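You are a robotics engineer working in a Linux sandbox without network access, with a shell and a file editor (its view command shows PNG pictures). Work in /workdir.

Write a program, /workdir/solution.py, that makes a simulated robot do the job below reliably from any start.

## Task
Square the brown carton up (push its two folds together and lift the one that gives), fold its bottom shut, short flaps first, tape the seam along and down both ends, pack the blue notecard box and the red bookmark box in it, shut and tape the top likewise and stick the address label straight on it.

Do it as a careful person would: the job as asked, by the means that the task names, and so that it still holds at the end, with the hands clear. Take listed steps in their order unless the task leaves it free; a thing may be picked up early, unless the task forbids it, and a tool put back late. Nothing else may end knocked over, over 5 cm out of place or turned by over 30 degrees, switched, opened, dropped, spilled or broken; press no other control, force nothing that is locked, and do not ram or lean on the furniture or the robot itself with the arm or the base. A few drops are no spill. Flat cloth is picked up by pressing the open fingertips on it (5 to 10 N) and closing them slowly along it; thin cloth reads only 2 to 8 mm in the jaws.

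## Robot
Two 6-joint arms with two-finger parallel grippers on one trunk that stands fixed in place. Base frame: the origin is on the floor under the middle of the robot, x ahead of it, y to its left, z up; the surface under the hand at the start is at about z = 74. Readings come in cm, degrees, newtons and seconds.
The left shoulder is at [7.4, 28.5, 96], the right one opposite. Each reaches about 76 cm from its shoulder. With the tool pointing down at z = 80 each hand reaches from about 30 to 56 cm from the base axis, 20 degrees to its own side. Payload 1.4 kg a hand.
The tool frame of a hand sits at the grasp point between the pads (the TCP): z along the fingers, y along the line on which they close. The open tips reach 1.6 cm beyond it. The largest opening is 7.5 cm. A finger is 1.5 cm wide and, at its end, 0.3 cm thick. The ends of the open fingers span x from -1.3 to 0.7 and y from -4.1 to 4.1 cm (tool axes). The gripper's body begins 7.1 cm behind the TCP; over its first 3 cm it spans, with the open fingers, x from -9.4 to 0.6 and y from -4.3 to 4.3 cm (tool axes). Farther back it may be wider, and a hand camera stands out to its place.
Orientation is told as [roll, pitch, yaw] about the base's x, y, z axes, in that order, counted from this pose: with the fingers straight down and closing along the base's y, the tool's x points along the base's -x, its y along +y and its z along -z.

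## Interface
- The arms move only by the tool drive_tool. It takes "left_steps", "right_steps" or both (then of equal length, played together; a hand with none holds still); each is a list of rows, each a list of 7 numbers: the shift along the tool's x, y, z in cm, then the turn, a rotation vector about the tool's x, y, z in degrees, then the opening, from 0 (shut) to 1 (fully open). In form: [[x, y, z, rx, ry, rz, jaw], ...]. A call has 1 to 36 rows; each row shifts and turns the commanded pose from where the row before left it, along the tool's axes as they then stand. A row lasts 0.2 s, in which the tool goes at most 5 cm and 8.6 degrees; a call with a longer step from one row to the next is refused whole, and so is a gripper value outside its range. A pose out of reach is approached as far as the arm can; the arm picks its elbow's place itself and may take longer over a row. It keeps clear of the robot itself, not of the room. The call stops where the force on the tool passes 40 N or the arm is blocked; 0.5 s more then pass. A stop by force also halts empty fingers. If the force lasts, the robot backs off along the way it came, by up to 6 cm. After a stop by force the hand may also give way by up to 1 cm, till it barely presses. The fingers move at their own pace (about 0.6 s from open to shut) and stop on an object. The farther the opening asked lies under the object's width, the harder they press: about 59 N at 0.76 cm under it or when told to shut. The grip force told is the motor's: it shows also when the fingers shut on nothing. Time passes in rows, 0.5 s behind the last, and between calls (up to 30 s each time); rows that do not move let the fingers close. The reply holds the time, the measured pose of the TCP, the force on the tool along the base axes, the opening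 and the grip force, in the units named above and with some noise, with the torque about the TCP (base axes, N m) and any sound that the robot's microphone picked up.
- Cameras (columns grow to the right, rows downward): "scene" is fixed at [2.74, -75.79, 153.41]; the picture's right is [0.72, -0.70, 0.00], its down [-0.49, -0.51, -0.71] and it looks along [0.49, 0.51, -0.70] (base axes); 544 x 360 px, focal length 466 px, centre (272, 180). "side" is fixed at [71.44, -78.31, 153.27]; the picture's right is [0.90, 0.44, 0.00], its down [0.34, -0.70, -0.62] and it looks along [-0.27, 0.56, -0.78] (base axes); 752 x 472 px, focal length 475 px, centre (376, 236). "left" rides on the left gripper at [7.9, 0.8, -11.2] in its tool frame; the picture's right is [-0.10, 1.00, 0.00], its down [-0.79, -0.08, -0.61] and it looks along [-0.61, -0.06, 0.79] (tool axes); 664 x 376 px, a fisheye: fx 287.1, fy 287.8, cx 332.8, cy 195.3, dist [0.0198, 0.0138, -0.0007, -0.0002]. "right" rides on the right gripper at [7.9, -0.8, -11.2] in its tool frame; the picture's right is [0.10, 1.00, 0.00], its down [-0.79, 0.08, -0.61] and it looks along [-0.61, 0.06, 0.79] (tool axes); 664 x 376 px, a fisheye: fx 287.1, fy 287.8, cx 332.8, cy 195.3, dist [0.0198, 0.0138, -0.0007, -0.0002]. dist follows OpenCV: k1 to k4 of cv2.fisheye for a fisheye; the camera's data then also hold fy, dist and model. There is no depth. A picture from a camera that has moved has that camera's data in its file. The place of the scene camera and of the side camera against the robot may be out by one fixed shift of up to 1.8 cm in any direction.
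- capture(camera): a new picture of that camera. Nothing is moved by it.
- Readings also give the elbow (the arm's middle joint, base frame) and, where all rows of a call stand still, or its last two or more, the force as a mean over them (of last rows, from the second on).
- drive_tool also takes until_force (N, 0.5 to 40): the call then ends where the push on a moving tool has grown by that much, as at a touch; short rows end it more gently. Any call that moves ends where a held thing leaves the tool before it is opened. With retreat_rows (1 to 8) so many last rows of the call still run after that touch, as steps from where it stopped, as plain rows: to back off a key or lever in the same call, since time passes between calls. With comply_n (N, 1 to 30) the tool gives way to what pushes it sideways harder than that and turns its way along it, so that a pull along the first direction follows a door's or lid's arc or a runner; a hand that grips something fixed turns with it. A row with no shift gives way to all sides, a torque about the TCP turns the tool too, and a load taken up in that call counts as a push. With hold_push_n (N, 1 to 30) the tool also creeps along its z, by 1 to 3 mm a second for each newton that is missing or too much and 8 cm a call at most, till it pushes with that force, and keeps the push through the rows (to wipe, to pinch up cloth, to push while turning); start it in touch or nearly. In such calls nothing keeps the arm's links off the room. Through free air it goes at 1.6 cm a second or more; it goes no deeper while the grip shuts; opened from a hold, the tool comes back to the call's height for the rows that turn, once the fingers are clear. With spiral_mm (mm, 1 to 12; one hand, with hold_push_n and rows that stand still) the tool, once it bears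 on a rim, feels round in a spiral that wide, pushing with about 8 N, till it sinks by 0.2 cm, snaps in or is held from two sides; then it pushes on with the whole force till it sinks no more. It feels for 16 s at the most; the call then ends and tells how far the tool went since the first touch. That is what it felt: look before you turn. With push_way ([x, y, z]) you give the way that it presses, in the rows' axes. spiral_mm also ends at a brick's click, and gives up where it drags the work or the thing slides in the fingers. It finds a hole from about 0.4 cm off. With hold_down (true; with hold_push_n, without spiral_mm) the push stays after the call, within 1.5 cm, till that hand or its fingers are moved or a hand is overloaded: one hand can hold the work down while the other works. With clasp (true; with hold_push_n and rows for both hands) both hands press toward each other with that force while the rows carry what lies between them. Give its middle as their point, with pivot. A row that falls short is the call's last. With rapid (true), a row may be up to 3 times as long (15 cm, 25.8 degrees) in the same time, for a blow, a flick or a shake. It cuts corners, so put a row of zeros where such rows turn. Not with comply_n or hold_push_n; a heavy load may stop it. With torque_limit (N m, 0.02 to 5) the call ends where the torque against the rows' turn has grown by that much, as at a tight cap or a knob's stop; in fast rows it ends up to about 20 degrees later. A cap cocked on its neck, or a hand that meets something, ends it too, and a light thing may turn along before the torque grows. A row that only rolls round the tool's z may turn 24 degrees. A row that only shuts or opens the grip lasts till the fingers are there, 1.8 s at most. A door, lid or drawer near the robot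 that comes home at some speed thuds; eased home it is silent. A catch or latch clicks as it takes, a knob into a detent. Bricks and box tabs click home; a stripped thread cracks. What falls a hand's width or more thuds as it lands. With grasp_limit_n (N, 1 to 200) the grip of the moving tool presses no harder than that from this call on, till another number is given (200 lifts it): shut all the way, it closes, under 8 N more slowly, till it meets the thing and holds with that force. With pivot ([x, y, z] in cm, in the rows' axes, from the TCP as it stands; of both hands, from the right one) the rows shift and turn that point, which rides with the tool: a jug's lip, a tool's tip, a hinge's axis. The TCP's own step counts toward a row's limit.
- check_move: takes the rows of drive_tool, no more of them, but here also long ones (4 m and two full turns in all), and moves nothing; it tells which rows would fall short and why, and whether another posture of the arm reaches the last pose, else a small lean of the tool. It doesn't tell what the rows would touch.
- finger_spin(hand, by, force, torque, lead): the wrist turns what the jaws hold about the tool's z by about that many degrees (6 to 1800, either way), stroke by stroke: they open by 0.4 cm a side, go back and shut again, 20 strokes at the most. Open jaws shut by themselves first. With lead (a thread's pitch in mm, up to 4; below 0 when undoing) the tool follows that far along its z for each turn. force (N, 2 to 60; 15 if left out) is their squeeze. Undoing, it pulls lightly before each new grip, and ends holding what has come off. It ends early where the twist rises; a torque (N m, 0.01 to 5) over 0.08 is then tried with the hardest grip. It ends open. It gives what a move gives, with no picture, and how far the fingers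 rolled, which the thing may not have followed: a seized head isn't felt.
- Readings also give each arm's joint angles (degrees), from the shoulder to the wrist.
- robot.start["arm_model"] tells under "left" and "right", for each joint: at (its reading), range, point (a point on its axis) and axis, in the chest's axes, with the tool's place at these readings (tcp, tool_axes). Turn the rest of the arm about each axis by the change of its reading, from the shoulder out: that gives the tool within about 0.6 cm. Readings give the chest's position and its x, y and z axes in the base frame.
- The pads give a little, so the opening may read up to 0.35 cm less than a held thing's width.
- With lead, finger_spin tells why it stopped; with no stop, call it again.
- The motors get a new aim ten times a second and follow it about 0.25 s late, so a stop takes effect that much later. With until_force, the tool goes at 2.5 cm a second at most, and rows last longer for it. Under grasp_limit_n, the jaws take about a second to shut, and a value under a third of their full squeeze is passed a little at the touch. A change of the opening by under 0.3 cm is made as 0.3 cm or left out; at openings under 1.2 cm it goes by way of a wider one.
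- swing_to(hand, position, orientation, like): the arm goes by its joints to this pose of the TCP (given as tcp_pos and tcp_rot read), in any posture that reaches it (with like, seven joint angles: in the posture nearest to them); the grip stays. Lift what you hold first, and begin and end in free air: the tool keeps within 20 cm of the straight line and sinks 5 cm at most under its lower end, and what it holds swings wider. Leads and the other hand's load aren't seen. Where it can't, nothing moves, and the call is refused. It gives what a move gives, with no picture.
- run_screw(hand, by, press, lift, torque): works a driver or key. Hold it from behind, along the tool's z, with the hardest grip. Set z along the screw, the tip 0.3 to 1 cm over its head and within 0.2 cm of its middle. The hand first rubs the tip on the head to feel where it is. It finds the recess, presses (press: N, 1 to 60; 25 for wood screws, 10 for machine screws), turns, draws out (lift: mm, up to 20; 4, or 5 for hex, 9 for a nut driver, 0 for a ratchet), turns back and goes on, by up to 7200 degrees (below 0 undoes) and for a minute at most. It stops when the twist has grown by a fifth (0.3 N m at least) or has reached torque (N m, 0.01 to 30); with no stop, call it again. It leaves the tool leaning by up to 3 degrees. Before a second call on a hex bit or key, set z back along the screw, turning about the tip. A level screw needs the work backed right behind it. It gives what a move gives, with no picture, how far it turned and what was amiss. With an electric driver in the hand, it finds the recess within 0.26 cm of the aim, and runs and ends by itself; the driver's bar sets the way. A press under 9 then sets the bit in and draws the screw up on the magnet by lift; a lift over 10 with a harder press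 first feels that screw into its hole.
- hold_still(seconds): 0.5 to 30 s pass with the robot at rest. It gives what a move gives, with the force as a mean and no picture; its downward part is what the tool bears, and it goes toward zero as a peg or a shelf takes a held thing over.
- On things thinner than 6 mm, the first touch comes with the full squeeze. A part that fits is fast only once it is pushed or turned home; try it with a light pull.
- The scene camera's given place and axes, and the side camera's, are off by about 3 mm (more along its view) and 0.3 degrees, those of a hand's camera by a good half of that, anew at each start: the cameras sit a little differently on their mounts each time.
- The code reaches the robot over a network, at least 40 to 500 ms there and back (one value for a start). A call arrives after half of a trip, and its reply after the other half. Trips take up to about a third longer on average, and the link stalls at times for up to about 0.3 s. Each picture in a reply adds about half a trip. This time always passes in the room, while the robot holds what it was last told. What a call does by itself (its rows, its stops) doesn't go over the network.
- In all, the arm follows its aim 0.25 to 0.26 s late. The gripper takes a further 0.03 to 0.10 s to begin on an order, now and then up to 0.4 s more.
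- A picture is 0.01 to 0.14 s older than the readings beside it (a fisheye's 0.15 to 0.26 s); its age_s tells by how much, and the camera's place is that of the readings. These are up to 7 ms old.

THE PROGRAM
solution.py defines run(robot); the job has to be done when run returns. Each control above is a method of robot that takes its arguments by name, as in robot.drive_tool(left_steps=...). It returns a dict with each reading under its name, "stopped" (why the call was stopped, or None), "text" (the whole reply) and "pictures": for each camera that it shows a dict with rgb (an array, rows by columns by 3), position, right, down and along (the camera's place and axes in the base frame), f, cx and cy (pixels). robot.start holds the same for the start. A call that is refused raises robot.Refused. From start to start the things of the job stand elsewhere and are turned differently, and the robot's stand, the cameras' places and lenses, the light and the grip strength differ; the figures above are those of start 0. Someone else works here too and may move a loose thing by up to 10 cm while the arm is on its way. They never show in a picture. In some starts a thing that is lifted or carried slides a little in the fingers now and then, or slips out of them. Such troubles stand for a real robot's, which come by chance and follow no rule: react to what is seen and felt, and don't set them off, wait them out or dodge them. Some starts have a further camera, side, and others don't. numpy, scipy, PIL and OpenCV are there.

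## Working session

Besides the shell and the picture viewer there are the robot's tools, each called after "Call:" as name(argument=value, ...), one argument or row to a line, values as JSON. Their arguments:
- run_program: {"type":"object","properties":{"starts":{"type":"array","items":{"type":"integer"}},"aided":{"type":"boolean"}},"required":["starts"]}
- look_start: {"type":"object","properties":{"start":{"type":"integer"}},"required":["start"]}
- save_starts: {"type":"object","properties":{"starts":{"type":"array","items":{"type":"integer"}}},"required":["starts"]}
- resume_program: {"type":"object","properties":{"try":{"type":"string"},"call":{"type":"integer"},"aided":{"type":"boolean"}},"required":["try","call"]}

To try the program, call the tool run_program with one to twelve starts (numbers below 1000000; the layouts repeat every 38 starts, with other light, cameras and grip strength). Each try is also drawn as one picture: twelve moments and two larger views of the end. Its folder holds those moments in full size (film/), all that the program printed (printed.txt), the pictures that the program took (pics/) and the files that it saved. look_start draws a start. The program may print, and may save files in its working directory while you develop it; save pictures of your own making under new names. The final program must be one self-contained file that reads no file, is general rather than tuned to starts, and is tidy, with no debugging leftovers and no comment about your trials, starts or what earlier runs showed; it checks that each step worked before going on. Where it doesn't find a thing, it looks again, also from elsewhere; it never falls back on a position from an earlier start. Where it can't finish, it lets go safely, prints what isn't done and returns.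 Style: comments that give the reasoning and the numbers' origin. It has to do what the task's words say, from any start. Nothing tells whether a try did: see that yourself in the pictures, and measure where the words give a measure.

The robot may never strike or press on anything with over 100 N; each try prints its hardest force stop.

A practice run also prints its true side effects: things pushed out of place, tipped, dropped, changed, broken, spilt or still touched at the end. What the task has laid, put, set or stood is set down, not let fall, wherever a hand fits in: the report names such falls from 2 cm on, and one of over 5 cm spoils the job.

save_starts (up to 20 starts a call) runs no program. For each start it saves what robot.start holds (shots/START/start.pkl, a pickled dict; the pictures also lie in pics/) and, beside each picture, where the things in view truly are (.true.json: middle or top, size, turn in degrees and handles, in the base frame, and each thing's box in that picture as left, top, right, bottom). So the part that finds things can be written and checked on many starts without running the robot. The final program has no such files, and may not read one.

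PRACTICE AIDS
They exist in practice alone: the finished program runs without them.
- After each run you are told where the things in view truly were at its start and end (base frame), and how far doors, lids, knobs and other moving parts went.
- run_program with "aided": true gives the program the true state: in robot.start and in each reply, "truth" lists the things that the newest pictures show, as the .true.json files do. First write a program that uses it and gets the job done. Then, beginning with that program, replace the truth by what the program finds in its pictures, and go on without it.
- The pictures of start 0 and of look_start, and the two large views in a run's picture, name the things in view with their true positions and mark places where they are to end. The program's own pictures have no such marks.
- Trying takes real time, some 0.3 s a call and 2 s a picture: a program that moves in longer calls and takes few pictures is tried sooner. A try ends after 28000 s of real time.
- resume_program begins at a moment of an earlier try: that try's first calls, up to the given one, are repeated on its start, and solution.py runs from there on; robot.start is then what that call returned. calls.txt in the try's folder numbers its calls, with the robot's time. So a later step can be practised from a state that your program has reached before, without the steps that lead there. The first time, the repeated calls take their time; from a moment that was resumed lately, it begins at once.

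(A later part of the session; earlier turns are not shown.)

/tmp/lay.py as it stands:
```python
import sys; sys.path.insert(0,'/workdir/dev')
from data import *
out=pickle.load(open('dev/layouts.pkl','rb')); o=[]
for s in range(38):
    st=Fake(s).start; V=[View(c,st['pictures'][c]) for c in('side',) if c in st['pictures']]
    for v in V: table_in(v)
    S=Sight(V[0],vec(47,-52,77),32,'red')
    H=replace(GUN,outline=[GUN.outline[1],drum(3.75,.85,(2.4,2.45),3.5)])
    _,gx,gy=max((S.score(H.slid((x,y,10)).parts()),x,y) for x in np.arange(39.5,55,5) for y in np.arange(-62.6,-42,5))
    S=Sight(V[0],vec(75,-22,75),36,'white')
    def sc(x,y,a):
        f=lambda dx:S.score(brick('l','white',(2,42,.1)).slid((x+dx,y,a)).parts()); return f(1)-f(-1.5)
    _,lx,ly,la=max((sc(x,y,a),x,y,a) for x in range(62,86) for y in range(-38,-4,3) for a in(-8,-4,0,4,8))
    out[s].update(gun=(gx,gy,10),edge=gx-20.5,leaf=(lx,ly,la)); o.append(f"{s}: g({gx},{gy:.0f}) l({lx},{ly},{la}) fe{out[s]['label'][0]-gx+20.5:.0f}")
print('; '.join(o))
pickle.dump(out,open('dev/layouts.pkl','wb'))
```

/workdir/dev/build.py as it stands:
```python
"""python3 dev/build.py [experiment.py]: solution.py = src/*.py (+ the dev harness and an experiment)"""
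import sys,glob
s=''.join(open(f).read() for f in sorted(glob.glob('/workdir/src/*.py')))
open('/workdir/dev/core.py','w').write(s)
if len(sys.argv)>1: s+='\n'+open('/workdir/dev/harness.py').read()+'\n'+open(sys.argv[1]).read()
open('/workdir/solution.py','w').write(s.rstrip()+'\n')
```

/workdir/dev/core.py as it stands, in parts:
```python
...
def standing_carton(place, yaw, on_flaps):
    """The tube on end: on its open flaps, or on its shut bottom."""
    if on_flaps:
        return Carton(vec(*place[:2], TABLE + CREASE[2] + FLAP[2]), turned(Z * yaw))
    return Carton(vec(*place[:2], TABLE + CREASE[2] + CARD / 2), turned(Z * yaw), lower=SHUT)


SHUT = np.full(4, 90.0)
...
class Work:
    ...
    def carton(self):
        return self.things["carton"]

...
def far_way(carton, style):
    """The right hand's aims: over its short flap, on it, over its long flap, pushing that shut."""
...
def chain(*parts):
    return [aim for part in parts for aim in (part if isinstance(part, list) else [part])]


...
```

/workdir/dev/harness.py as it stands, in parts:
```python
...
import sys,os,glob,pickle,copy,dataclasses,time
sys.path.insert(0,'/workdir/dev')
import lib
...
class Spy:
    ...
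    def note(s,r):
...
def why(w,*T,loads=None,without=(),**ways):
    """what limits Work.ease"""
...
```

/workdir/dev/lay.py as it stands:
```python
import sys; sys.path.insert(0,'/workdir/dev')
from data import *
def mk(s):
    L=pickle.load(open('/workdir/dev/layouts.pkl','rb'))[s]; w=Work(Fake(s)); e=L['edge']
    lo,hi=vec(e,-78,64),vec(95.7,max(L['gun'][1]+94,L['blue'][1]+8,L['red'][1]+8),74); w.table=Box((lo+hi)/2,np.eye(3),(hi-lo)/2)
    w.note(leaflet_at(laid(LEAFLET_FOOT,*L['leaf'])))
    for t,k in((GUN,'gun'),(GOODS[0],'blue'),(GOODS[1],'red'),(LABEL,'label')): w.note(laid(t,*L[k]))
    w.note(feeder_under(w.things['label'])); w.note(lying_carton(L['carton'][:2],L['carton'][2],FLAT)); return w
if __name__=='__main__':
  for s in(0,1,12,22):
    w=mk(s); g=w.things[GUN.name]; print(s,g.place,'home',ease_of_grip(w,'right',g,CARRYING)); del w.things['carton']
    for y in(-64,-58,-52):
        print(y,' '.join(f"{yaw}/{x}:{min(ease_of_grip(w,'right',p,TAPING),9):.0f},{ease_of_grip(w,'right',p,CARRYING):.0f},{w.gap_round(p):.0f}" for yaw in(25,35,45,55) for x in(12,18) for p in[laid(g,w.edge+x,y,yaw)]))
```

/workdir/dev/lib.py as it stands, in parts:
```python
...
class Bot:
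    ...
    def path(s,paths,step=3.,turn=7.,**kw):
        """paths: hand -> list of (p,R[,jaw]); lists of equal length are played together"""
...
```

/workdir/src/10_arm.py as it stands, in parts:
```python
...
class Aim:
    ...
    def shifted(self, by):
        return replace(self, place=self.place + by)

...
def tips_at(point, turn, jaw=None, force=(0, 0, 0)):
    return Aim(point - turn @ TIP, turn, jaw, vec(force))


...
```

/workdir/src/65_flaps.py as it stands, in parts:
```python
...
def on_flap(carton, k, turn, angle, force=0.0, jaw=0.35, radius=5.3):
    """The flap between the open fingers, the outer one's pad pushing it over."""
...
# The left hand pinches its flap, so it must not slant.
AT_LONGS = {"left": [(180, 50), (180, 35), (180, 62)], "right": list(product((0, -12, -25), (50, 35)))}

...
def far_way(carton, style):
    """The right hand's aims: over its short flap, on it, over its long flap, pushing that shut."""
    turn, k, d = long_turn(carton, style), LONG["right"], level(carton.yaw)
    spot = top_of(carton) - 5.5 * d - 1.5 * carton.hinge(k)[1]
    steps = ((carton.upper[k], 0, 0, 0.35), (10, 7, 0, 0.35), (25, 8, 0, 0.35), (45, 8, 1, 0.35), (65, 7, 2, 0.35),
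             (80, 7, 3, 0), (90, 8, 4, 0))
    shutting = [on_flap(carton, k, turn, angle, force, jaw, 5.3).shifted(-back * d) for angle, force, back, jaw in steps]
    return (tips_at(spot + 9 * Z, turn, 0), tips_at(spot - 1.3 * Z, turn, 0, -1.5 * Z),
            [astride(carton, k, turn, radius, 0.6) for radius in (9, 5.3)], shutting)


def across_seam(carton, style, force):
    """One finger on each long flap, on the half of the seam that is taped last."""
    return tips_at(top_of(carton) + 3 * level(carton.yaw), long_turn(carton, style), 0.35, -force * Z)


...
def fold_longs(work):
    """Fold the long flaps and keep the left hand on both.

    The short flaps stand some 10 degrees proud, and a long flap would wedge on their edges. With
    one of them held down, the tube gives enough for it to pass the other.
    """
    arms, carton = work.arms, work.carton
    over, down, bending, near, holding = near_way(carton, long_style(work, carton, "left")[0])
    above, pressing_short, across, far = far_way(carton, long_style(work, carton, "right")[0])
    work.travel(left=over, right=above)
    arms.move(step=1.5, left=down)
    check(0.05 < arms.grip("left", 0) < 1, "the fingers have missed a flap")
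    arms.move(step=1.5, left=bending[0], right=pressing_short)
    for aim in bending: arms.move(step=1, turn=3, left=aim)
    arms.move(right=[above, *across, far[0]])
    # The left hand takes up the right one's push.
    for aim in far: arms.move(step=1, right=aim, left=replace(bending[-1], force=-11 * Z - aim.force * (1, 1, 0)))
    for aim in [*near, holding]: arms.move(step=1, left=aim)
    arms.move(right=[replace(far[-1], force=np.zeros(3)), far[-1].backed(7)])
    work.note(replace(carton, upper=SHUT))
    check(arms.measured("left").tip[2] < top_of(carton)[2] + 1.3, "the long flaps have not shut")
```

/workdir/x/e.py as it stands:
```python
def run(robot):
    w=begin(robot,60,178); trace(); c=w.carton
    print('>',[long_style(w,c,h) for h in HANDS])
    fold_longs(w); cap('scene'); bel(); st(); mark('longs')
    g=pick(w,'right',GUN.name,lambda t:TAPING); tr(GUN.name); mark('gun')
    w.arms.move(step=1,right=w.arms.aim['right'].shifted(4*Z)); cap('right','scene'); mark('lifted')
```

```bash
cd /workdir; cat > /tmp/t1.py <<'E'
import sys; sys.path.insert(0,'/workdir/dev')
from lay import *
exec(open('/workdir/dev/harness.py').read().split('def why')[1].join(['def why','']))
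w=mk(18); w.things={}
for onf in (True,False):
  c=standing_carton((42,-14),120,onf); w.note(c)
  for st in product((0,-12,-25,-40),(50,35,20)):
    print(onf,st,why(w,replace(c,upper=SHUT),right=chain(*far_way(c,st))))
E
python3 /tmp/t1.py
```

```text
True (0, 50) rJ4=133@0:-11.3 rb22~carton@1:6.4
True (0, 35) rJ4=124@0:-9.1 rb22~carton@1:7.7
True (0, 20) rJ4=113@2:-6.2 rb22~carton@1:8.7
True (-12, 50) rJ4=117@0:-7.3 rb23~carton@1:6.2
True (-12, 35) rJ4=110@2:-5.6 rb23~carton@1:7.7
True (-12, 20) rJ4=109@2:-5.2 rb22~carton@1:8.7
True (-25, 50) rJ4=92@0:-0.9 rb23~carton@1:6.0
True (-25, 35) rJ4=91@2:-0.9 rb23~carton@1:7.7
True (-25, 20) rJ4=105@2:-4.2 rb22~carton@1:8.7
True (-40, 50) rJ4=67@0:5.3 rb17~carton@8:5.9
True (-40, 35) rJ4=75@0:3.2 rb23~carton@1:7.7
True (-40, 20) rJ4=97@2:-2.3 rb22~carton@1:8.7
False (0, 50) rJ4=118@2:-7.4 rb22~carton@1:6.4
False (0, 35) rJ4=107@2:-4.7 rb22~carton@1:7.7
False (0, 20) rJ4=94@2:-1.5 rb22~carton@1:8.7
False (-12, 50) rJ4=95@0:-1.8 rb23~carton@1:6.2
False (-12, 35) rJ4=86@2:0.5 rb23~carton@1:7.7
False (-12, 20) rJ4=86@2:0.5 rb22~carton@1:8.7
False (-25, 50) rJ4=75@0:3.3 rb23~carton@1:6.0
False (-25, 35) rJ4=73@0:3.8 rb23~carton@1:7.7
False (-25, 20) rJ4=78@2:2.5 rb22~carton@1:8.7
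False (-40, 50) rb17~carton@8:5.9 rJ4=51@0:9.3
False (-40, 35) rJ4=58@0:7.4 rb23~carton@1:7.7
False (-40, 20) rJ4=71@2:4.4 rb22~carton@1:8.7
```

```bash
cd /workdir; python3 - <<'E'
p='src/65_flaps.py'; s=open(p).read()
a=s.index('    steps = ((carton.upper[k], 0, 0, 0.35)'); b=s.index('def across_seam')
s=s[:a]+'''    steps = ((-30, 0, 0), (0, 2, 0), (10, 7, 0), (25, 7, 0), (45, 7, 1), (65, 7, 2), (80, 7, 3), (90, 8, 4))
    shutting = [on_flap(carton, k, turn, angle, force, 0, np.interp(angle, (25, 65), (6, 5))).shifted(-back * d)
                for angle, force, back in steps]
    return tips_at(spot + 9 * Z, turn, 0), tips_at(spot - 1.3 * Z, turn, 0, -1.5 * Z), shutting[0].shifted(4 * Z), shutting


'''+s[b:]
s=s.replace("list(product((0, -12, -25), (50, 35)))","list(product((-10, -25, -40), (50, 35)))").replace("[above, *across, far[0]]","[above, across, far[0]]")
open(p,'w').write(s)
E
python3 dev/build.py x/e.py; python3 dev/mock.py 18
```

```text
18 ok 32c 200r 1p 0s > [((180, 50), np.float64(6.89324257428977)), ((-40, 50), np.float64(5.93944072885324))]
```

Call:
resume_program(
  try="060_start18",
  call=178,
  aided=true,
)

```text
start 18: the program crashed; ended at 392 s after 26 calls; force stops 0; side effects: order carton front bottom is still touched; picture: runs/062_start18/film.png
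truly, at the start (base frame, cm): brown carton middle [45.7, -18.2, 74.2], turned 1.0 degrees; blue notecard box middle [44.0, 5.3, 75.6], turned -154.0 degrees; brown carton inside top [45.8, -22.4, 81.6], turned 1.0 degrees; red bookmark box middle [40.8, 20.9, 75.3], turned 110.0 degrees; address label middle [59.3, 10.5, 81.5], turned -69.0 degrees; brown carton left wall middle [42.4, -18.3, 74.8], turned to 2.0 degrees (shut 90.0, open 0.0); brown carton left top flap middle [42.3, -10.2, 74.8], turned to 0.0 degrees (shut 90.0, open 0.0); brown carton left bottom flap middle [42.6, -26.4, 74.8], turned to 0.0 degrees (shut 90.0, open 0.0); brown carton front top flap middle [45.5, -9.7, 74.2], turned to 0.0 degrees (shut 90.0, open 0.0); brown carton front bottom flap middle [45.9, -26.7, 74.2], turned to 0.0 degrees (shut 90.0, open 0.0); label feeder middle [62.5, 11.8, 77.7], turned -69.0 degrees; brown carton back top flap middle [60.0, -9.4, 75.1], turned to 0.0 degrees (shut 90.0, open 0.0); brown carton back wall middle [60.2, -17.9, 75.1], turned to 178.0 degrees (shut 90.0, open 0.0); brown carton back bottom flap middle [60.3, -26.4, 75.1], turned to 0.0 degrees (shut 90.0, open 0.0); brown carton right top flap middle [63.3, -9.8, 74.4], turned to -0.0 degrees (shut 90.0, open 0.0); red tape gun middle [49.5, -47.6, 76.9], turned 10.0 degrees
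truly, at the end (base frame, cm): brown carton middle [36.5, -15.2, 86.1], turned -71.0 degrees; blue notecard box middle [52.6, 28.5, 75.6], turned -180.0 degrees; brown carton inside top [43.5, -12.8, 90.4], turned -71.0 degrees; red bookmark box middle [40.8, 20.9, 75.3], turned 110.0 degrees; address label middle [59.3, 10.5, 81.5], turned -69.0 degrees; brown carton front bottom flap middle [38.1, -14.6, 94.2], turned to 27.5 degrees (shut 90.0, open 0.0); brown carton right bottom flap middle [45.9, -19.6, 90.8], turned to 86.4 degrees (shut 90.0, open 0.0); brown carton left bottom flap middle [41.3, -6.4, 90.8], turned to 86.3 degrees (shut 90.0, open 0.0); brown carton back bottom flap middle [49.0, -11.3, 94.2], turned to 28.0 degrees (shut 90.0, open 0.0); brown carton right wall middle [47.0, -23.1, 86.1], turned to 88.6 degrees (shut 90.0, open 0.0); brown carton left wall middle [40.2, -2.8, 86.1], turned to 88.6 degrees (shut 90.0, open 0.0); brown carton back wall middle [50.7, -10.7, 86.1], turned to 91.4 degrees (shut 90.0, open 0.0); brown carton front top flap middle [36.3, -15.3, 77.6], turned to -3.7 degrees (shut 90.0, open 0.0); brown carton left top flap middle [40.2, -2.9, 78.0], turned to 0.3 degrees (shut 90.0, open 0.0); brown carton right top flap middle [47.0, -23.1, 78.0], turned to 0.0 degrees (shut 90.0, open 0.0); brown carton back top flap middle [50.6, -10.8, 77.6], turned to 1.0 degrees (shut 90.0, open 0.0)
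truly, parts that move: brown carton left wall turns from 90 (shut) to 0 (open) degrees: 2 at the start, 2 to 92.6 on the way, 88.6 at the end; brown carton left top flap turns from 90 (shut) to 0 (open) degrees: 0 at the start, 0 to 0.3 on the way, 0.3 at the end; brown carton left bottom flap turns from 90 (shut) to 0 (open) degrees: 0 at the start, 0 to 87.2 on the way, 86.3 at the end; brown carton front top flap turns from 90 (shut) to 0 (open) degrees: 0 at the start, -3.7 to 9.3 on the way, -3.7 at the end; brown carton front bottom flap turns from 90 (shut) to 0 (open) degrees: 0 at the start, 0 to 42 on the way, 27.5 at the end; brown carton back top flap turns from 90 (shut) to 0 (open) degrees: 0 at the start, -1.3 to 2.5 on the way, 1 at the end; brown carton back wall turns from 90 (shut) to 0 (open) degrees: 178 at the start, 87.4 to 178 on the way, 91.4 at the end; brown carton back bottom flap turns from 90 (shut) to 0 (open) degrees: 0 at the start, -7.9 to 53.6 on the way, 28 at the end
Traceback (most recent call last):
  File "solution.py", line 1885, in run
    fold_longs(w); cap('scene'); bel(); st(); mark('longs')
    ~~~~~~~~~~^^^
  File "solution.py", line 1689, in fold_longs
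    check(arms.measured("left").tip[2] < top_of(carton)[2] + 1.3, "the long flaps have not shut")
    ~~~~~^^^^^^^^^^^^^^^^^^^^^^^^^^^^^^^^^^^^^^^^^^^^^^^^^^^^^^^^^^^^^^^^^^^^^^^^^^^^^^^^^^^^^^^^
  File "solution.py", line 960, in check
    raise Failed(complaint)
<run_path>.Failed: the long flaps have not shut
```

```bash
cd /workdir; ./lg | cut -c1-220
```

```text
> [((180, 50), np.float64(6.89324257428977)), ((-40, 50), np.float64(5.93944072885324))]
#181 fold_lon c[41.9 -13.8 86.1] hd118 dz0.00 th90 sh87 B:85,79,1,-8 T:0,0,0,1 L e[0.2 -0.0 0.3] F[-0.0 -0.3 -0.4] w4.5
#182 grip c[42.1 -13.7 86.2] hd118 dz0.00 th90 sh87 B:78,79,0,-8 T:0,0,0,1 L e[0.1 -0.1 0.2] F[-0.1 0.1 -0.1] w0.2
#183 fold_lon c[42.1 -13.6 86.1] hd118 dz0.00 th90 sh87 B:78,103,0,-8 T:0,0,0,1 L e[0.0 -0.1 0.2] F[-0.2 0.1 -11.4] w0.2 R e[-0.0 0.1 0.1] F[0.2 0.1 -1.7] w0.0
#184 fold_lon c[42.1 -13.6 86.1] hd118 dz0.00 th90 sh87 B:78,103,0,-8 T:0,0,0,1 L e[0.0 -0.1 0.2] F[-0.2 0.1 -11.5] w0.2
#185 fold_lon c[42.0 -13.5 86.2] hd118 dz0.00 th90 sh89 B:79,103,8,-8 T:0,0,1,1 L e[0.1 -0.1 0.2] F[-0.2 0.1 -11.4] w0.2
#186 fold_lon c[41.7 -13.5 86.1] hd118 dz0.00 th90 sh90 B:79,103,16,-8 T:0,0,2,-0 L e[-0.2 -0.2 0.2] F[-0.1 0.4 -11.3] w0.2
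#187 fold_lon c[41.2 -13.8 86.1] hd116 dz0.00 th90 sh91 B:80,103,24,-8 T:0,0,5,-1 L e[-0.6 -0.5 0.1] F[0.3 1.3 -10.9] w0.2
#188 fold_lon c[40.7 -14.0 86.2] hd115 dz-0.00 th90 sh93 B:81,104,32,-8 T:0,0,8,-1 L e[-1.1 -0.7 0.2] F[0.6 2.5 -10.6] w0.2
#189 fold_lon c[40.3 -14.3 86.1] hd114 dz0.00 th89 sh93 B:83,104,40,-8 T:0,0,9,-1 L e[-1.5 -1.0 0.1] F[1.1 3.9 -10.1] w0.2
#190 fold_lon c[40.6 -13.9 86.1] hd114 dz0.00 th90 sh92 B:83,88,41,-8 T:0,0,4,1 R e[0.0 0.3 0.1] F[-0.2 -0.6 0.0] w0.0
#191 fold_lon c[40.6 -13.9 86.1] hd114 dz0.00 th90 sh92 B:83,88,41,-8 T:0,0,4,1 L e[-1.1 -0.6 0.1] F[0.7 2.3 -10.8] w0.2 R e[0.0 0.3 0.1] F[-0.3 -0.6 0.1] w0.0
#192 fold_lon c[40.8 -13.8 86.1] hd115 dz0.00 th90 sh92 B:83,88,42,3 T:0,0,3,1 L e[-0.9 -0.5 0.1] F[2.3 3.2 -10.8] w0.2 R e[0.3 0.5 0.1] F[-2.9 -2.7 0.8] w0.0
#193 fold_lon c[41.1 -13.7 86.1] hd115 dz0.00 th90 sh91 B:85,87,42,19 T:0,0,1,2 L e[-0.6 -0.3 0.1] F[6.3 5.0 -11.1] w0.3 R e[-0.4 0.2 -0.3] F[-5.9 -4.0 -0.4] w0.0
#194 fold_lon c[41.0 -14.0 86.1] hd115 dz0.00 th90 sh89 B:87,85,42,22 T:0,0,2,1 L e[-0.7 -0.4 0.1] F[5.9 5.1 -10.9] w0.3 R e[0.8 0.2 0.1] F[-7.4 -4.4 -2.0] w0.0
#195 fold_lon c[40.8 -14.2 86.1] hd115 dz0.00 th90 sh89 B:87,85,42,23 T:0,0,4,-1 L e[-1.0 -0.5 0.0] F[4.9 4.9 -10.8] w0.2 R e[1.3 1.3 1.6] F[-6.5 -5.6 -6.2] w0.0
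#196 fold_lon c[40.7 -14.3 86.1] hd115 dz0.00 th90 sh89 B:87,85,42,26 T:0,0,5,-1 L e[-1.1 -0.5 0.0] F[3.3 3.9 -10.7] w0.2 R e[1.4 2.2 3.1] F[-3.6 -4.8 -10.5] w0.0
#197 fold_lon c[40.8 -14.3 86.1] hd115 dz0.00 th90 sh89 B:87,86,42,30 T:0,0,5,-1 L e[-1.1 -0.6 0.1] F[1.8 3.1 -10.7] w0.2 R e[1.0 3.1 4.2] F[-0.9 -4.8 -13.1] w0.0
#198 fold_lon c[40.8 -14.2 86.1] hd115 dz0.00 th90 sh89 B:87,86,42,31 T:0,0,5,-1 L e[-1.1 -0.6 0.1] F[0.6 2.5 -10.6] w0.2 R e[1.2 3.7 4.8] F[0.2 -5.2 -14.4] w0.0
#199 fold_lon c[43.3 -14.0 86.1] hd105 dz0.00 th90 sh89 B:86,88,22,52 T:0,0,-1,2 L e[-2.0 0.0 -1.6] F[6.5 3.1 -3.9] w2.5
#200 fold_lon c[43.3 -14.0 86.1] hd105 dz0.00 th90 sh89 B:86,88,24,52 T:0,0,-1,2 L e[-2.3 -1.3 -0.4] F[5.7 3.9 -5.7] w2.5
#201 fold_lon c[43.3 -14.0 86.1] hd105 dz0.00 th90 sh89 B:86,88,25,52 T:0,0,-1,2 L e[-2.4 -2.5 1.0] F[4.4 4.4 -6.5] w2.5
#202 fold_lon c[43.2 -14.0 86.1] hd105 dz0.00 th90 sh89 B:86,88,26,53 T:0,0,-0,1 L e[-2.2 -3.5 2.6] F[3.4 4.1 -8.2] w2.5
#203 fold_lon c[43.1 -14.0 86.1] hd105 dz0.00 th90 sh89 B:86,88,27,54 T:0,0,0,1 L e[-2.4 -3.1 2.6] F[4.0 2.3 -13.3] w2.5
#204 fold_lon c[44.1 -13.2 86.1] hd109 dz0.00 th90 sh89 B:86,86,28,28 T:0,0,-4,1 R e[0.2 0.6 0.3] F[-0.7 -1.5 0.2] w0.0
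```

```bash
cd /workdir; ls; wc -l src/*
```

```text
dev
lg
pics
pv
runs
shots
solution.py
src
start0
v
vw
x
  100 src/00_head.py
  355 src/10_arm.py
  200 src/20_eyes.py
  254 src/30_shapes.py
  229 src/40_room.py
  157 src/50_carry.py
  204 src/60_square.py
  190 src/65_flaps.py
   46 src/70_tape.py
   22 src/90_job.py
 1757 total
```

```bash
cd /workdir; cat src/00_head.py src/10_arm.py
```

```text
"""Square a flat carton up, close and tape its bottom, pack it, close and tape its top, label it.

Lengths are in cm, angles in degrees, forces in N, all in the robot's base frame.
"""
from dataclasses import dataclass, field, replace
from functools import partial
from itertools import combinations, islice, product

import cv2
import numpy as np
from scipy.optimize import least_squares
from scipy.spatial.transform import Rotation

X, Y, Z = np.eye(3)
HANDS = ("left", "right")
TABLE = 74.0


class Failed(Exception):
    """A step did not work; the message says what was missing."""


class Slipped(Failed):
    """What a hand carried has left its fingers."""


# ---------------------------------------------------------------- geometry

def vec(*values):
    return np.array(values if len(values) > 1 else values[0], float)


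def unit(v):
    return vec(v) / np.linalg.norm(v)


def sin(degrees):
    return np.sin(np.radians(degrees))


def cos(degrees):
    return np.cos(np.radians(degrees))


def wrap(degrees, period=360):
    return (degrees + period / 2) % period - period / 2


def heading(v):
    return np.degrees(np.arctan2(v[1], v[0]))


def level(degrees):
    """The level direction with that heading."""
    return vec(cos(degrees), sin(degrees), 0)


def turned(turn):
    """The matrix of a rotation vector given in degrees."""
    return Rotation.from_rotvec(vec(turn), degrees=True).as_matrix()


def turn_of(matrix):
    return Rotation.from_matrix(matrix).as_rotvec(degrees=True)


def axes(z, x):
    """Tool axes with z along the fingers and x as near to the given x as can be."""
    z = unit(z)
    x = unit(x - z * (z @ x))
    return np.c_[x, np.cross(z, x), z]


DOWN = np.diag([-1.0, 1.0, -1.0])


def pointing(towards, tilt, roll=0):
    """Fingers tilted from straight down towards a heading; at roll 0 the camera is behind them."""
    return turned(Z * towards) @ turned(-Y * tilt) @ DOWN @ turned(Z * roll)


@dataclass
class Box:
    centre: np.ndarray
    axes: np.ndarray
    half: np.ndarray

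    def distance(self, points):
        out = np.abs((points - self.centre) @ self.axes) - self.half
        return np.linalg.norm(np.maximum(out, 0), axis=-1) + np.minimum(out.max(axis=-1), 0)

    def corners(self):
        signs = vec([(x, y, z) for x in (-1, 1) for y in (-1, 1) for z in (-1, 1)])
        return self.centre + (signs * self.half) @ self.axes.T


def on_table(place, yaw, size):
    return Box(vec(place[0], place[1], TABLE + size[2] / 2), turned(Z * yaw), vec(size) / 2)


# ---------------------------------------------------------------- the arms

# Lengths and limits as robot.start["arm_model"] gives them. The joints are counted alike for
# both arms: heading, shoulder, elbow, wrist pitch, wrist yaw (0 = straight), roll.
UPPER_ARM, FOREARM, ELBOW_SET, WRIST_LINK = 26.4, 25.23, 13.76, 7.42
TCP_FROM_WRIST = vec(4.46, 0, 16.6)
LOWEST = vec(-140, -88, 15, -88, -88, -118)
HIGHEST = vec(140, 118, 175, 88, 88, 118)
# N cm per degree: how far the joints trail their command under a load.
STIFFNESS = vec(140, 140, 140, 18, 18, 18)
# Beyond that, gears and links give by this share more, which the readings do not show.
UNREAD_GIVE = 0.046
TIP = vec(0, 0, 1.6)
OPENING = 7.5
# The beam that carries the arms, and the mast on it.
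TRUNK = (Box(vec(0, 0, 84), np.eye(3), vec(15, 45, 5)), Box(vec(-6, 0, 130), np.eye(3), vec(4, 4, 45)))


@dataclass
class Mount:
    """Where an arm's shoulder stands, how it leans, and by how much each joint's reading is off."""
    place: np.ndarray
    turn: np.ndarray = field(default_factory=lambda: np.eye(3))
    offsets: np.ndarray = field(default_factory=lambda: np.zeros(6))


# What the robot believes of itself; its readings and commands are in these terms.
BELIEVED = {"left": Mount(vec(6, 30, 96)), "right": Mount(vec(6, -30, 96))}


def joints_for(mount, place, turn):
    wrist = (place - turn @ TCP_FROM_WRIST - mount.place) @ mount.turn
    turn = mount.turn.T @ turn
    out = level(heading(wrist))
    fingers = turn[:, 2]
    pitch = np.arctan2(fingers @ out, -fingers[2])
    reach = wrist @ out - 2 - WRIST_LINK * np.sin(pitch)
    height = wrist[2] + WRIST_LINK * np.cos(pitch)
    span = (reach ** 2 + height ** 2 - UPPER_ARM ** 2 - FOREARM ** 2) / (2 * UPPER_ARM * FOREARM)
    bend = np.arccos(np.clip(span, -1, 1))
    lean = np.arctan2(reach, height) - np.arctan2(FOREARM * np.sin(bend),
                                                  UPPER_ARM + FOREARM * np.cos(bend))
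    back = -out * np.cos(pitch) - Z * np.sin(pitch)
    yaw = np.arcsin(np.clip(fingers[1] * out[0] - fingers[0] * out[1], -1, 1))
    roll = np.arctan2(turn[:, 0] @ np.cross(fingers, back), turn[:, 0] @ back)
    q = np.degrees([0, lean, bend, np.pi - pitch - lean - bend, yaw, roll])
    return q + vec(heading(wrist), 0, ELBOW_SET, -ELBOW_SET, 0, 0) - mount.offsets


def slack(q):
    """Degrees left to the nearest joint limit; below 0 the pose is out of reach."""
    return np.minimum(q - LOWEST, HIGHEST - q).min(axis=-1)


class Posture:
    """Where the links are, for one set of joint angles or a whole array of them."""

    def __init__(self, mount, q):
        a = np.moveaxis(q + mount.offsets, -1, 0)[..., None]
        ahead, left, up = mount.turn.T
        out = ahead * cos(a[0]) + left * sin(a[0])
        side = np.cross(up, out)

        def in_plane(from_up):
            return out * sin(from_up) + up * cos(from_up)

        self.root = mount.place
        self.shoulder = mount.place + 2 * out
        self.elbow = self.shoulder + UPPER_ARM * in_plane(a[1])
        self.forearm_root = self.elbow + 6 * in_plane(a[1] + a[2] - 90)
        self.knuckle = self.elbow + FOREARM * in_plane(a[1] + a[2] - ELBOW_SET)
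        link = in_plane(a[1] + a[2] + a[3])
        self.front = in_plane(a[1] + a[2] + a[3] - 90)
        self.wrist = self.knuckle + WRIST_LINK * link
        z = link * cos(a[4]) + side * sin(a[4])
        x = -self.front * cos(a[5]) - np.cross(z, self.front) * sin(a[5])
        self.turn = np.stack([x, np.cross(z, x), z], axis=-1)
        self.place = self.wrist + self.turn @ TCP_FROM_WRIST
        self.joint_axes = (up, side, side, side, self.front, z)

    def torques(self, force, point):
        pivots = (self.root, self.shoulder, self.elbow, self.knuckle, self.wrist, self.wrist)
        return vec([axis @ np.cross(point - pivot, force) for axis, pivot in zip(self.joint_axes, pivots)])

    def sag(self):
        """How far the arm's own weight turns each joint without its reading showing it."""
        weights = ((13, (self.shoulder + self.elbow) / 2, 2), (12, (self.elbow + self.knuckle) / 2, 3),
                   (4, self.wrist, 4), (10, self.wrist + self.turn @ vec(1, 0, 5), 6))
        torque = sum(self.torques(-weight * Z, point) * (np.arange(6) < joints)
                     for weight, point, joints in weights)
        return UNREAD_GIVE * torque / STIFFNESS

    def balls(self, in_hand):
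        """Centres and radii of balls that fill the arm; in_hand lists those of the tool."""
        links = [(self.shoulder + (self.elbow - self.shoulder) * k, 4.5) for k in (0.3, 0.55, 0.8, 1)]
        links += [(self.forearm_root + (self.knuckle - self.forearm_root) * k, 3.8)
                  for k in np.linspace(0, 1, 6)]
        links += [(self.wrist + 6 * self.front, 4.3), (self.knuckle + 4 * self.front, 3)]
        held = self.place[..., None, :] + in_hand[:, :3] @ np.swapaxes(self.turn, -1, -2)
        centres = np.concatenate([np.stack([c for c, _ in links], axis=-2), held], axis=-2)
        return centres, np.r_[[r for _, r in links], in_hand[:, 3]]


def hand_balls(jaw):
    """The gripper as balls (x, y, z, radius in the tool frame): wedge fingers, body, camera."""
    gap = jaw * OPENING / 2
    balls = [(-4.46, 0, z, 3.2) for z in (-11, -14, -17)]
    balls += [(2, 0, -12.5, 1), (4.5, 0, -12.5, 1), (8.3, 0, -12.6, 2.1)]
    balls += [(x, y, -8.6, 1.9) for x in (-7.9, -4.4, -0.9) for y in (-2.8, 2.8)]
    for s in (-1, 1):
        balls += [(-0.2, s * (gap + 0.15), 0.9, 0.7), (-0.6, s * (gap + 0.3), -0.8, 1.1)]
        balls += [(x, s * (0.8 * gap + 0.5), -3, 1.3) for x in (-0.6, -2.6)]
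        balls += [(x, s * (0.6 * gap + 0.9), -5.6, 1.5) for x in (-0.8, -4.4)]
    return vec(balls)


# So many of an arm's balls come before those of the fingers.
ABOVE_FINGERS = 24


def gap_to(balls, boxes):
    centres, radii = balls
    # The first two balls, next to the shoulder, always lie close to the trunk.
    gaps = [(box.distance(centres[..., 2:, :]) - radii[2:]).min(axis=-1) for box in TRUNK]
    return np.min(gaps + [(box.distance(centres) - radii).min(axis=-1) for box in boxes], axis=0)


def gap_between(first, second):
    apart = np.linalg.norm(first[0][..., None, :] - second[0][..., None, :, :], axis=-1)
    return (apart - first[1][:, None] - second[1]).min(axis=(-1, -2))


def other_than(hand):
    return HANDS[hand == "left"]


@dataclass
class Aim:
    """A pose for the TCP, the jaws' opening, and a force to exert through a point in the tool's frame."""
    place: np.ndarray
    turn: np.ndarray
    jaw: float = None
    force: np.ndarray = field(default_factory=lambda: np.zeros(3))
    contact: np.ndarray = field(default_factory=TIP.copy)

    def shifted(self, by):
        return replace(self, place=self.place + by)

    def backed(self, by):
        return Aim(self.place - by * self.turn[:, 2], self.turn, self.jaw)

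    def towards(self, other, k):
        return Aim(self.place + k * (other.place - self.place),
                   self.turn @ turned(k * turn_of(self.turn.T @ other.turn)),
                   other.jaw, self.force + k * (other.force - self.force), other.contact)

    @property
    def tip(self):
        return self.place + self.turn @ TIP


def tips_at(point, turn, jaw=None, force=(0, 0, 0)):
    return Aim(point - turn @ TIP, turn, jaw, vec(force))


@dataclass
class Load:
    """What a hand carries, in its tool frame."""
    weight: float = 0.0
    centre: np.ndarray = field(default_factory=lambda: np.zeros(3))
    balls: np.ndarray = field(default_factory=lambda: np.zeros((0, 4)))


class Arms:
    """Moves the arms to absolute poses, allowing for their softness and keeping clear of things."""

    def __init__(self, robot):
        self.robot = robot
        self.reply = robot.start
        self.mount = dict(BELIEVED)
        self.load = {hand: Load() for hand in HANDS}
        self.command = {hand: self.reading(hand) for hand in HANDS}
        self.aim = {hand: self.measured(hand) for hand in HANDS}
        self.random = np.random.default_rng(0)

    def reading(self, hand):
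        turn = Rotation.from_euler("xyz", self.reply[hand + "_tcp_rot"], degrees=True).as_matrix()
        return Aim(vec(self.reply[hand + "_tcp_pos"]), turn @ DOWN, min(1.0, self.width(hand) / OPENING))

    def bent_joints(self, hand, reading):
        """The joint angles behind a reading, with what they give unseen under weight and load."""
        q, commanded = (joints_for(BELIEVED[hand], a.place, a.turn) for a in (reading, self.command[hand]))
        return q + Posture(BELIEVED[hand], q).sag() + UNREAD_GIVE * (q - commanded)

    def measured(self, hand):
        """Where the tool truly is."""
        reading = self.reading(hand)
        posture = Posture(self.mount[hand], self.bent_joints(hand, reading))
        return Aim(posture.place, posture.turn, reading.jaw)

    def width(self, hand):
        return max(0.0, self.reply[hand + "_grip_width"])

    def joints(self, hand, aim=None):
        aim = aim or self.aim[hand]
        return joints_for(self.mount[hand], aim.place, aim.turn)

    def command_for(self, hand, aim):
        """The joints are springs: to exert a force, command them that far beyond the pose."""
        q = self.joints(hand, aim)
        if slack(q) < -1:
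            raise Failed(f"the {hand} hand cannot reach {aim.place.round()}")
        posture, load = Posture(self.mount[hand], q), self.load[hand]
        torque = posture.torques(aim.force, aim.place + aim.turn @ aim.contact)
        torque += posture.torques(load.weight * Z, aim.place + aim.turn @ load.centre)
        q = q - posture.sag() + (1 + UNREAD_GIVE) * torque / STIFFNESS
        posture = Posture(BELIEVED[hand], np.clip(q, LOWEST + 1.5, HIGHEST - 1.5))
        return Aim(posture.place, posture.turn, aim.jaw)

    def move(self, step=2.0, turn=6.0, options=None, **ways):
        """Run through lists of aims, one list a hand, together; False if the robot stopped early."""
        ways = {hand: way if isinstance(way, list) else [way] for hand, way in ways.items()}
        rows = {hand: [] for hand in ways}
        last = {hand: (self.aim[hand], self.command[hand]) for hand in ways}
        for aims in zip(*ways.values()):
            new, count = {}, 1
            for hand, aim in zip(ways, aims):
                aim = replace(aim, jaw=last[hand][0].jaw) if aim.jaw is None else aim
                new[hand] = (aim, self.command_for(hand, aim))
                before, after = last[hand][1], new[hand][1]
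                count = max(count, np.linalg.norm(after.place - before.place) / step,
                            np.linalg.norm(turn_of(before.turn.T @ after.turn)) / turn)
            count = int(np.ceil(count - 1e-6))
            for hand in ways:
                rows[hand] += [tuple(a.towards(b, k / count) for a, b in zip(last[hand], new[hand]))
                               for k in range(1, count + 1)]
            last = new
        for first in range(0, len(rows[hand]), 36):
            if not self.send({hand: r[first:first + 36] for hand, r in rows.items()}, options or {}):
                return False
        return True

    def send(self, rows, options):
        steps = {}
        for hand, pairs in rows.items():
            steps[hand + "_steps"] = []
            for aim, command in pairs:
                before = self.command[hand]
                row = [*((command.place - before.place) @ before.turn),
                       *turn_of(before.turn.T @ command.turn), command.jaw]
                steps[hand + "_steps"].append([float(v) for v in row])
                self.aim[hand], self.command[hand] = aim, command
        self.reply = self.robot.drive_tool(**steps, **options)
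        stopped = self.reply["stopped"] or any("out of reach" in key for key in self.reply)
        if stopped:
            # After a stop the robot counts its rows from where the tools stand.
            for hand in HANDS if self.reply["stopped"] else rows:
                self.command[hand] = replace(self.reading(hand), jaw=self.aim[hand].jaw)
            for hand in rows:
                self.aim[hand] = replace(self.measured(hand), jaw=self.aim[hand].jaw)
            if "left the tool" in (self.reply["stopped"] or "") and any(self.load[h].weight for h in rows):
                raise Slipped(self.reply["stopped"])
        return not stopped

    def grip(self, hand, jaw, **options):
        """Open or shut the jaws and return what they then hold."""
        self.move(options=options, **{hand: replace(self.aim[hand], jaw=jaw)})
        return self.width(hand)

    def balls(self, hand, q, jaw=None, load=None):
        in_hand = hand_balls(self.aim[hand].jaw if jaw is None else jaw)
        return Posture(self.mount[hand], q).balls(np.r_[in_hand, (load or self.load[hand]).balls])

    def clearance(self, hand, q, boxes, jaw=None):
        """The least gap between that arm, at joint angles q, and the boxes, the trunk and its twin."""
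        balls, other = self.balls(hand, q, jaw), other_than(hand)
        return np.minimum(gap_to(balls, boxes), gap_between(balls, self.balls(other, self.joints(other))))

    def ease(self, boxes, touched=(), loads=None, **ways):
        """The room in cm that the ways would leave; 4 degrees of a joint or 0.5 cm of reach count as 1.

        The fingers and their load may meet the touched boxes, and the hand come 2 cm closer to them.
        """
        room, balls = np.inf, []
        for hand, way in ways.items():
            way = way if isinstance(way, list) else [way]
            q = vec([self.joints(hand, aim) for aim in way])
            unreached = (UPPER_ARM + FOREARM) * (1 - cos((q[:, 2].min() - ELBOW_SET) / 2))
            room = min(room, slack(q).min() / 4, 2 * unreached)
            if room < 0:
                return room - 5
            centres, radii = self.balls(hand, q, max(aim.jaw or 0 for aim in way), (loads or {}).get(hand))
            balls.append((centres, radii))
            room = min(room, gap_to(balls[-1], boxes).min(),
                       gap_to((centres[:, :ABOVE_FINGERS], radii[:ABOVE_FINGERS] - 2), touched).min())
        return min(room, gap_between(*balls).min()) if len(balls) == 2 else room

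    def route(self, hand, goal, boxes, jaw, margin):
        """Joint-space corners of a short way to the goal that keeps the margin, or None."""
        start = self.joints(hand)
        lever = vec(1, 1, 0.8, 0.5, 0.45, 0.3)
        ends = [(q, self.clearance(hand, q, boxes, jaw) - 0.3) for q in (start, goal)]

        def length(a, b):
            return np.linalg.norm((a - b) * lever, axis=-1)

        def free(a, b):
            q = np.linspace(a, b, int(length(a, b) / 2.5) + 2)
            # Close to its ends the way may be as tight as they are.
            need = np.min([gap + 0.12 * length(q, end) for end, gap in ends], axis=0)
            return (self.clearance(hand, q, boxes, jaw) >= np.minimum(need, margin)).all()

        if free(start, goal):
            return [start, goal]
        for spread in (15, 30, 45):
            mix = self.random.uniform(-0.1, 1.1, (400, 1))
            via = start + mix * (goal - start) + self.random.normal(0, spread, (400, 6))
            via = via[slack(via) > 6]
            via = via[self.clearance(hand, via, boxes, jaw) > margin]
            via = via[np.argsort(length(via, start) + length(via, goal))][:70]
            near, far = [], []
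            for q in via:
                from_start, to_goal = free(start, q), free(q, goal)
                if from_start and to_goal:
                    return [start, q, goal]
                near += [q] * bool(from_start)
                far += [q] * bool(to_goal)
            pairs = sorted(((a, b) for a in near for b in far),
                           key=lambda p: length(start, p[0]) + length(*p) + length(p[1], goal))
            for a, b in pairs[:80]:
                if free(a, b):
                    return [start, a, b, goal]
        return None

    def travel(self, hand, aim, boxes):
        """Go through free air to the aim."""
        goal = self.joints(hand, aim)
        if slack(goal) < 0:
            raise Failed(f"the {hand} hand cannot reach {aim.place.round()}")
        jaw = self.aim[hand].jaw if aim.jaw is None else aim.jaw
        widest = max(jaw, self.aim[hand].jaw)
        for _ in range(3):
            # The tool cuts corners and trails its command by up to 2 cm in a quick move.
            corners = self.route(hand, goal, boxes, widest, 3) or self.route(hand, goal, boxes, widest, 1)
            if corners is None:
                break
            way = []
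            for a, b in zip(corners, corners[1:]):
                posture = Posture(self.mount[hand], np.linspace(a, b, int(np.abs(a - b).max() / 4) + 2)[1:])
                way += [Aim(p, t, jaw) for p, t in zip(posture.place, posture.turn)]
            if self.move(step=4.5, turn=8.4, **{hand: way}):
                return
        raise Failed(f"the {hand} hand finds no free way to {aim.place.round()}")
```

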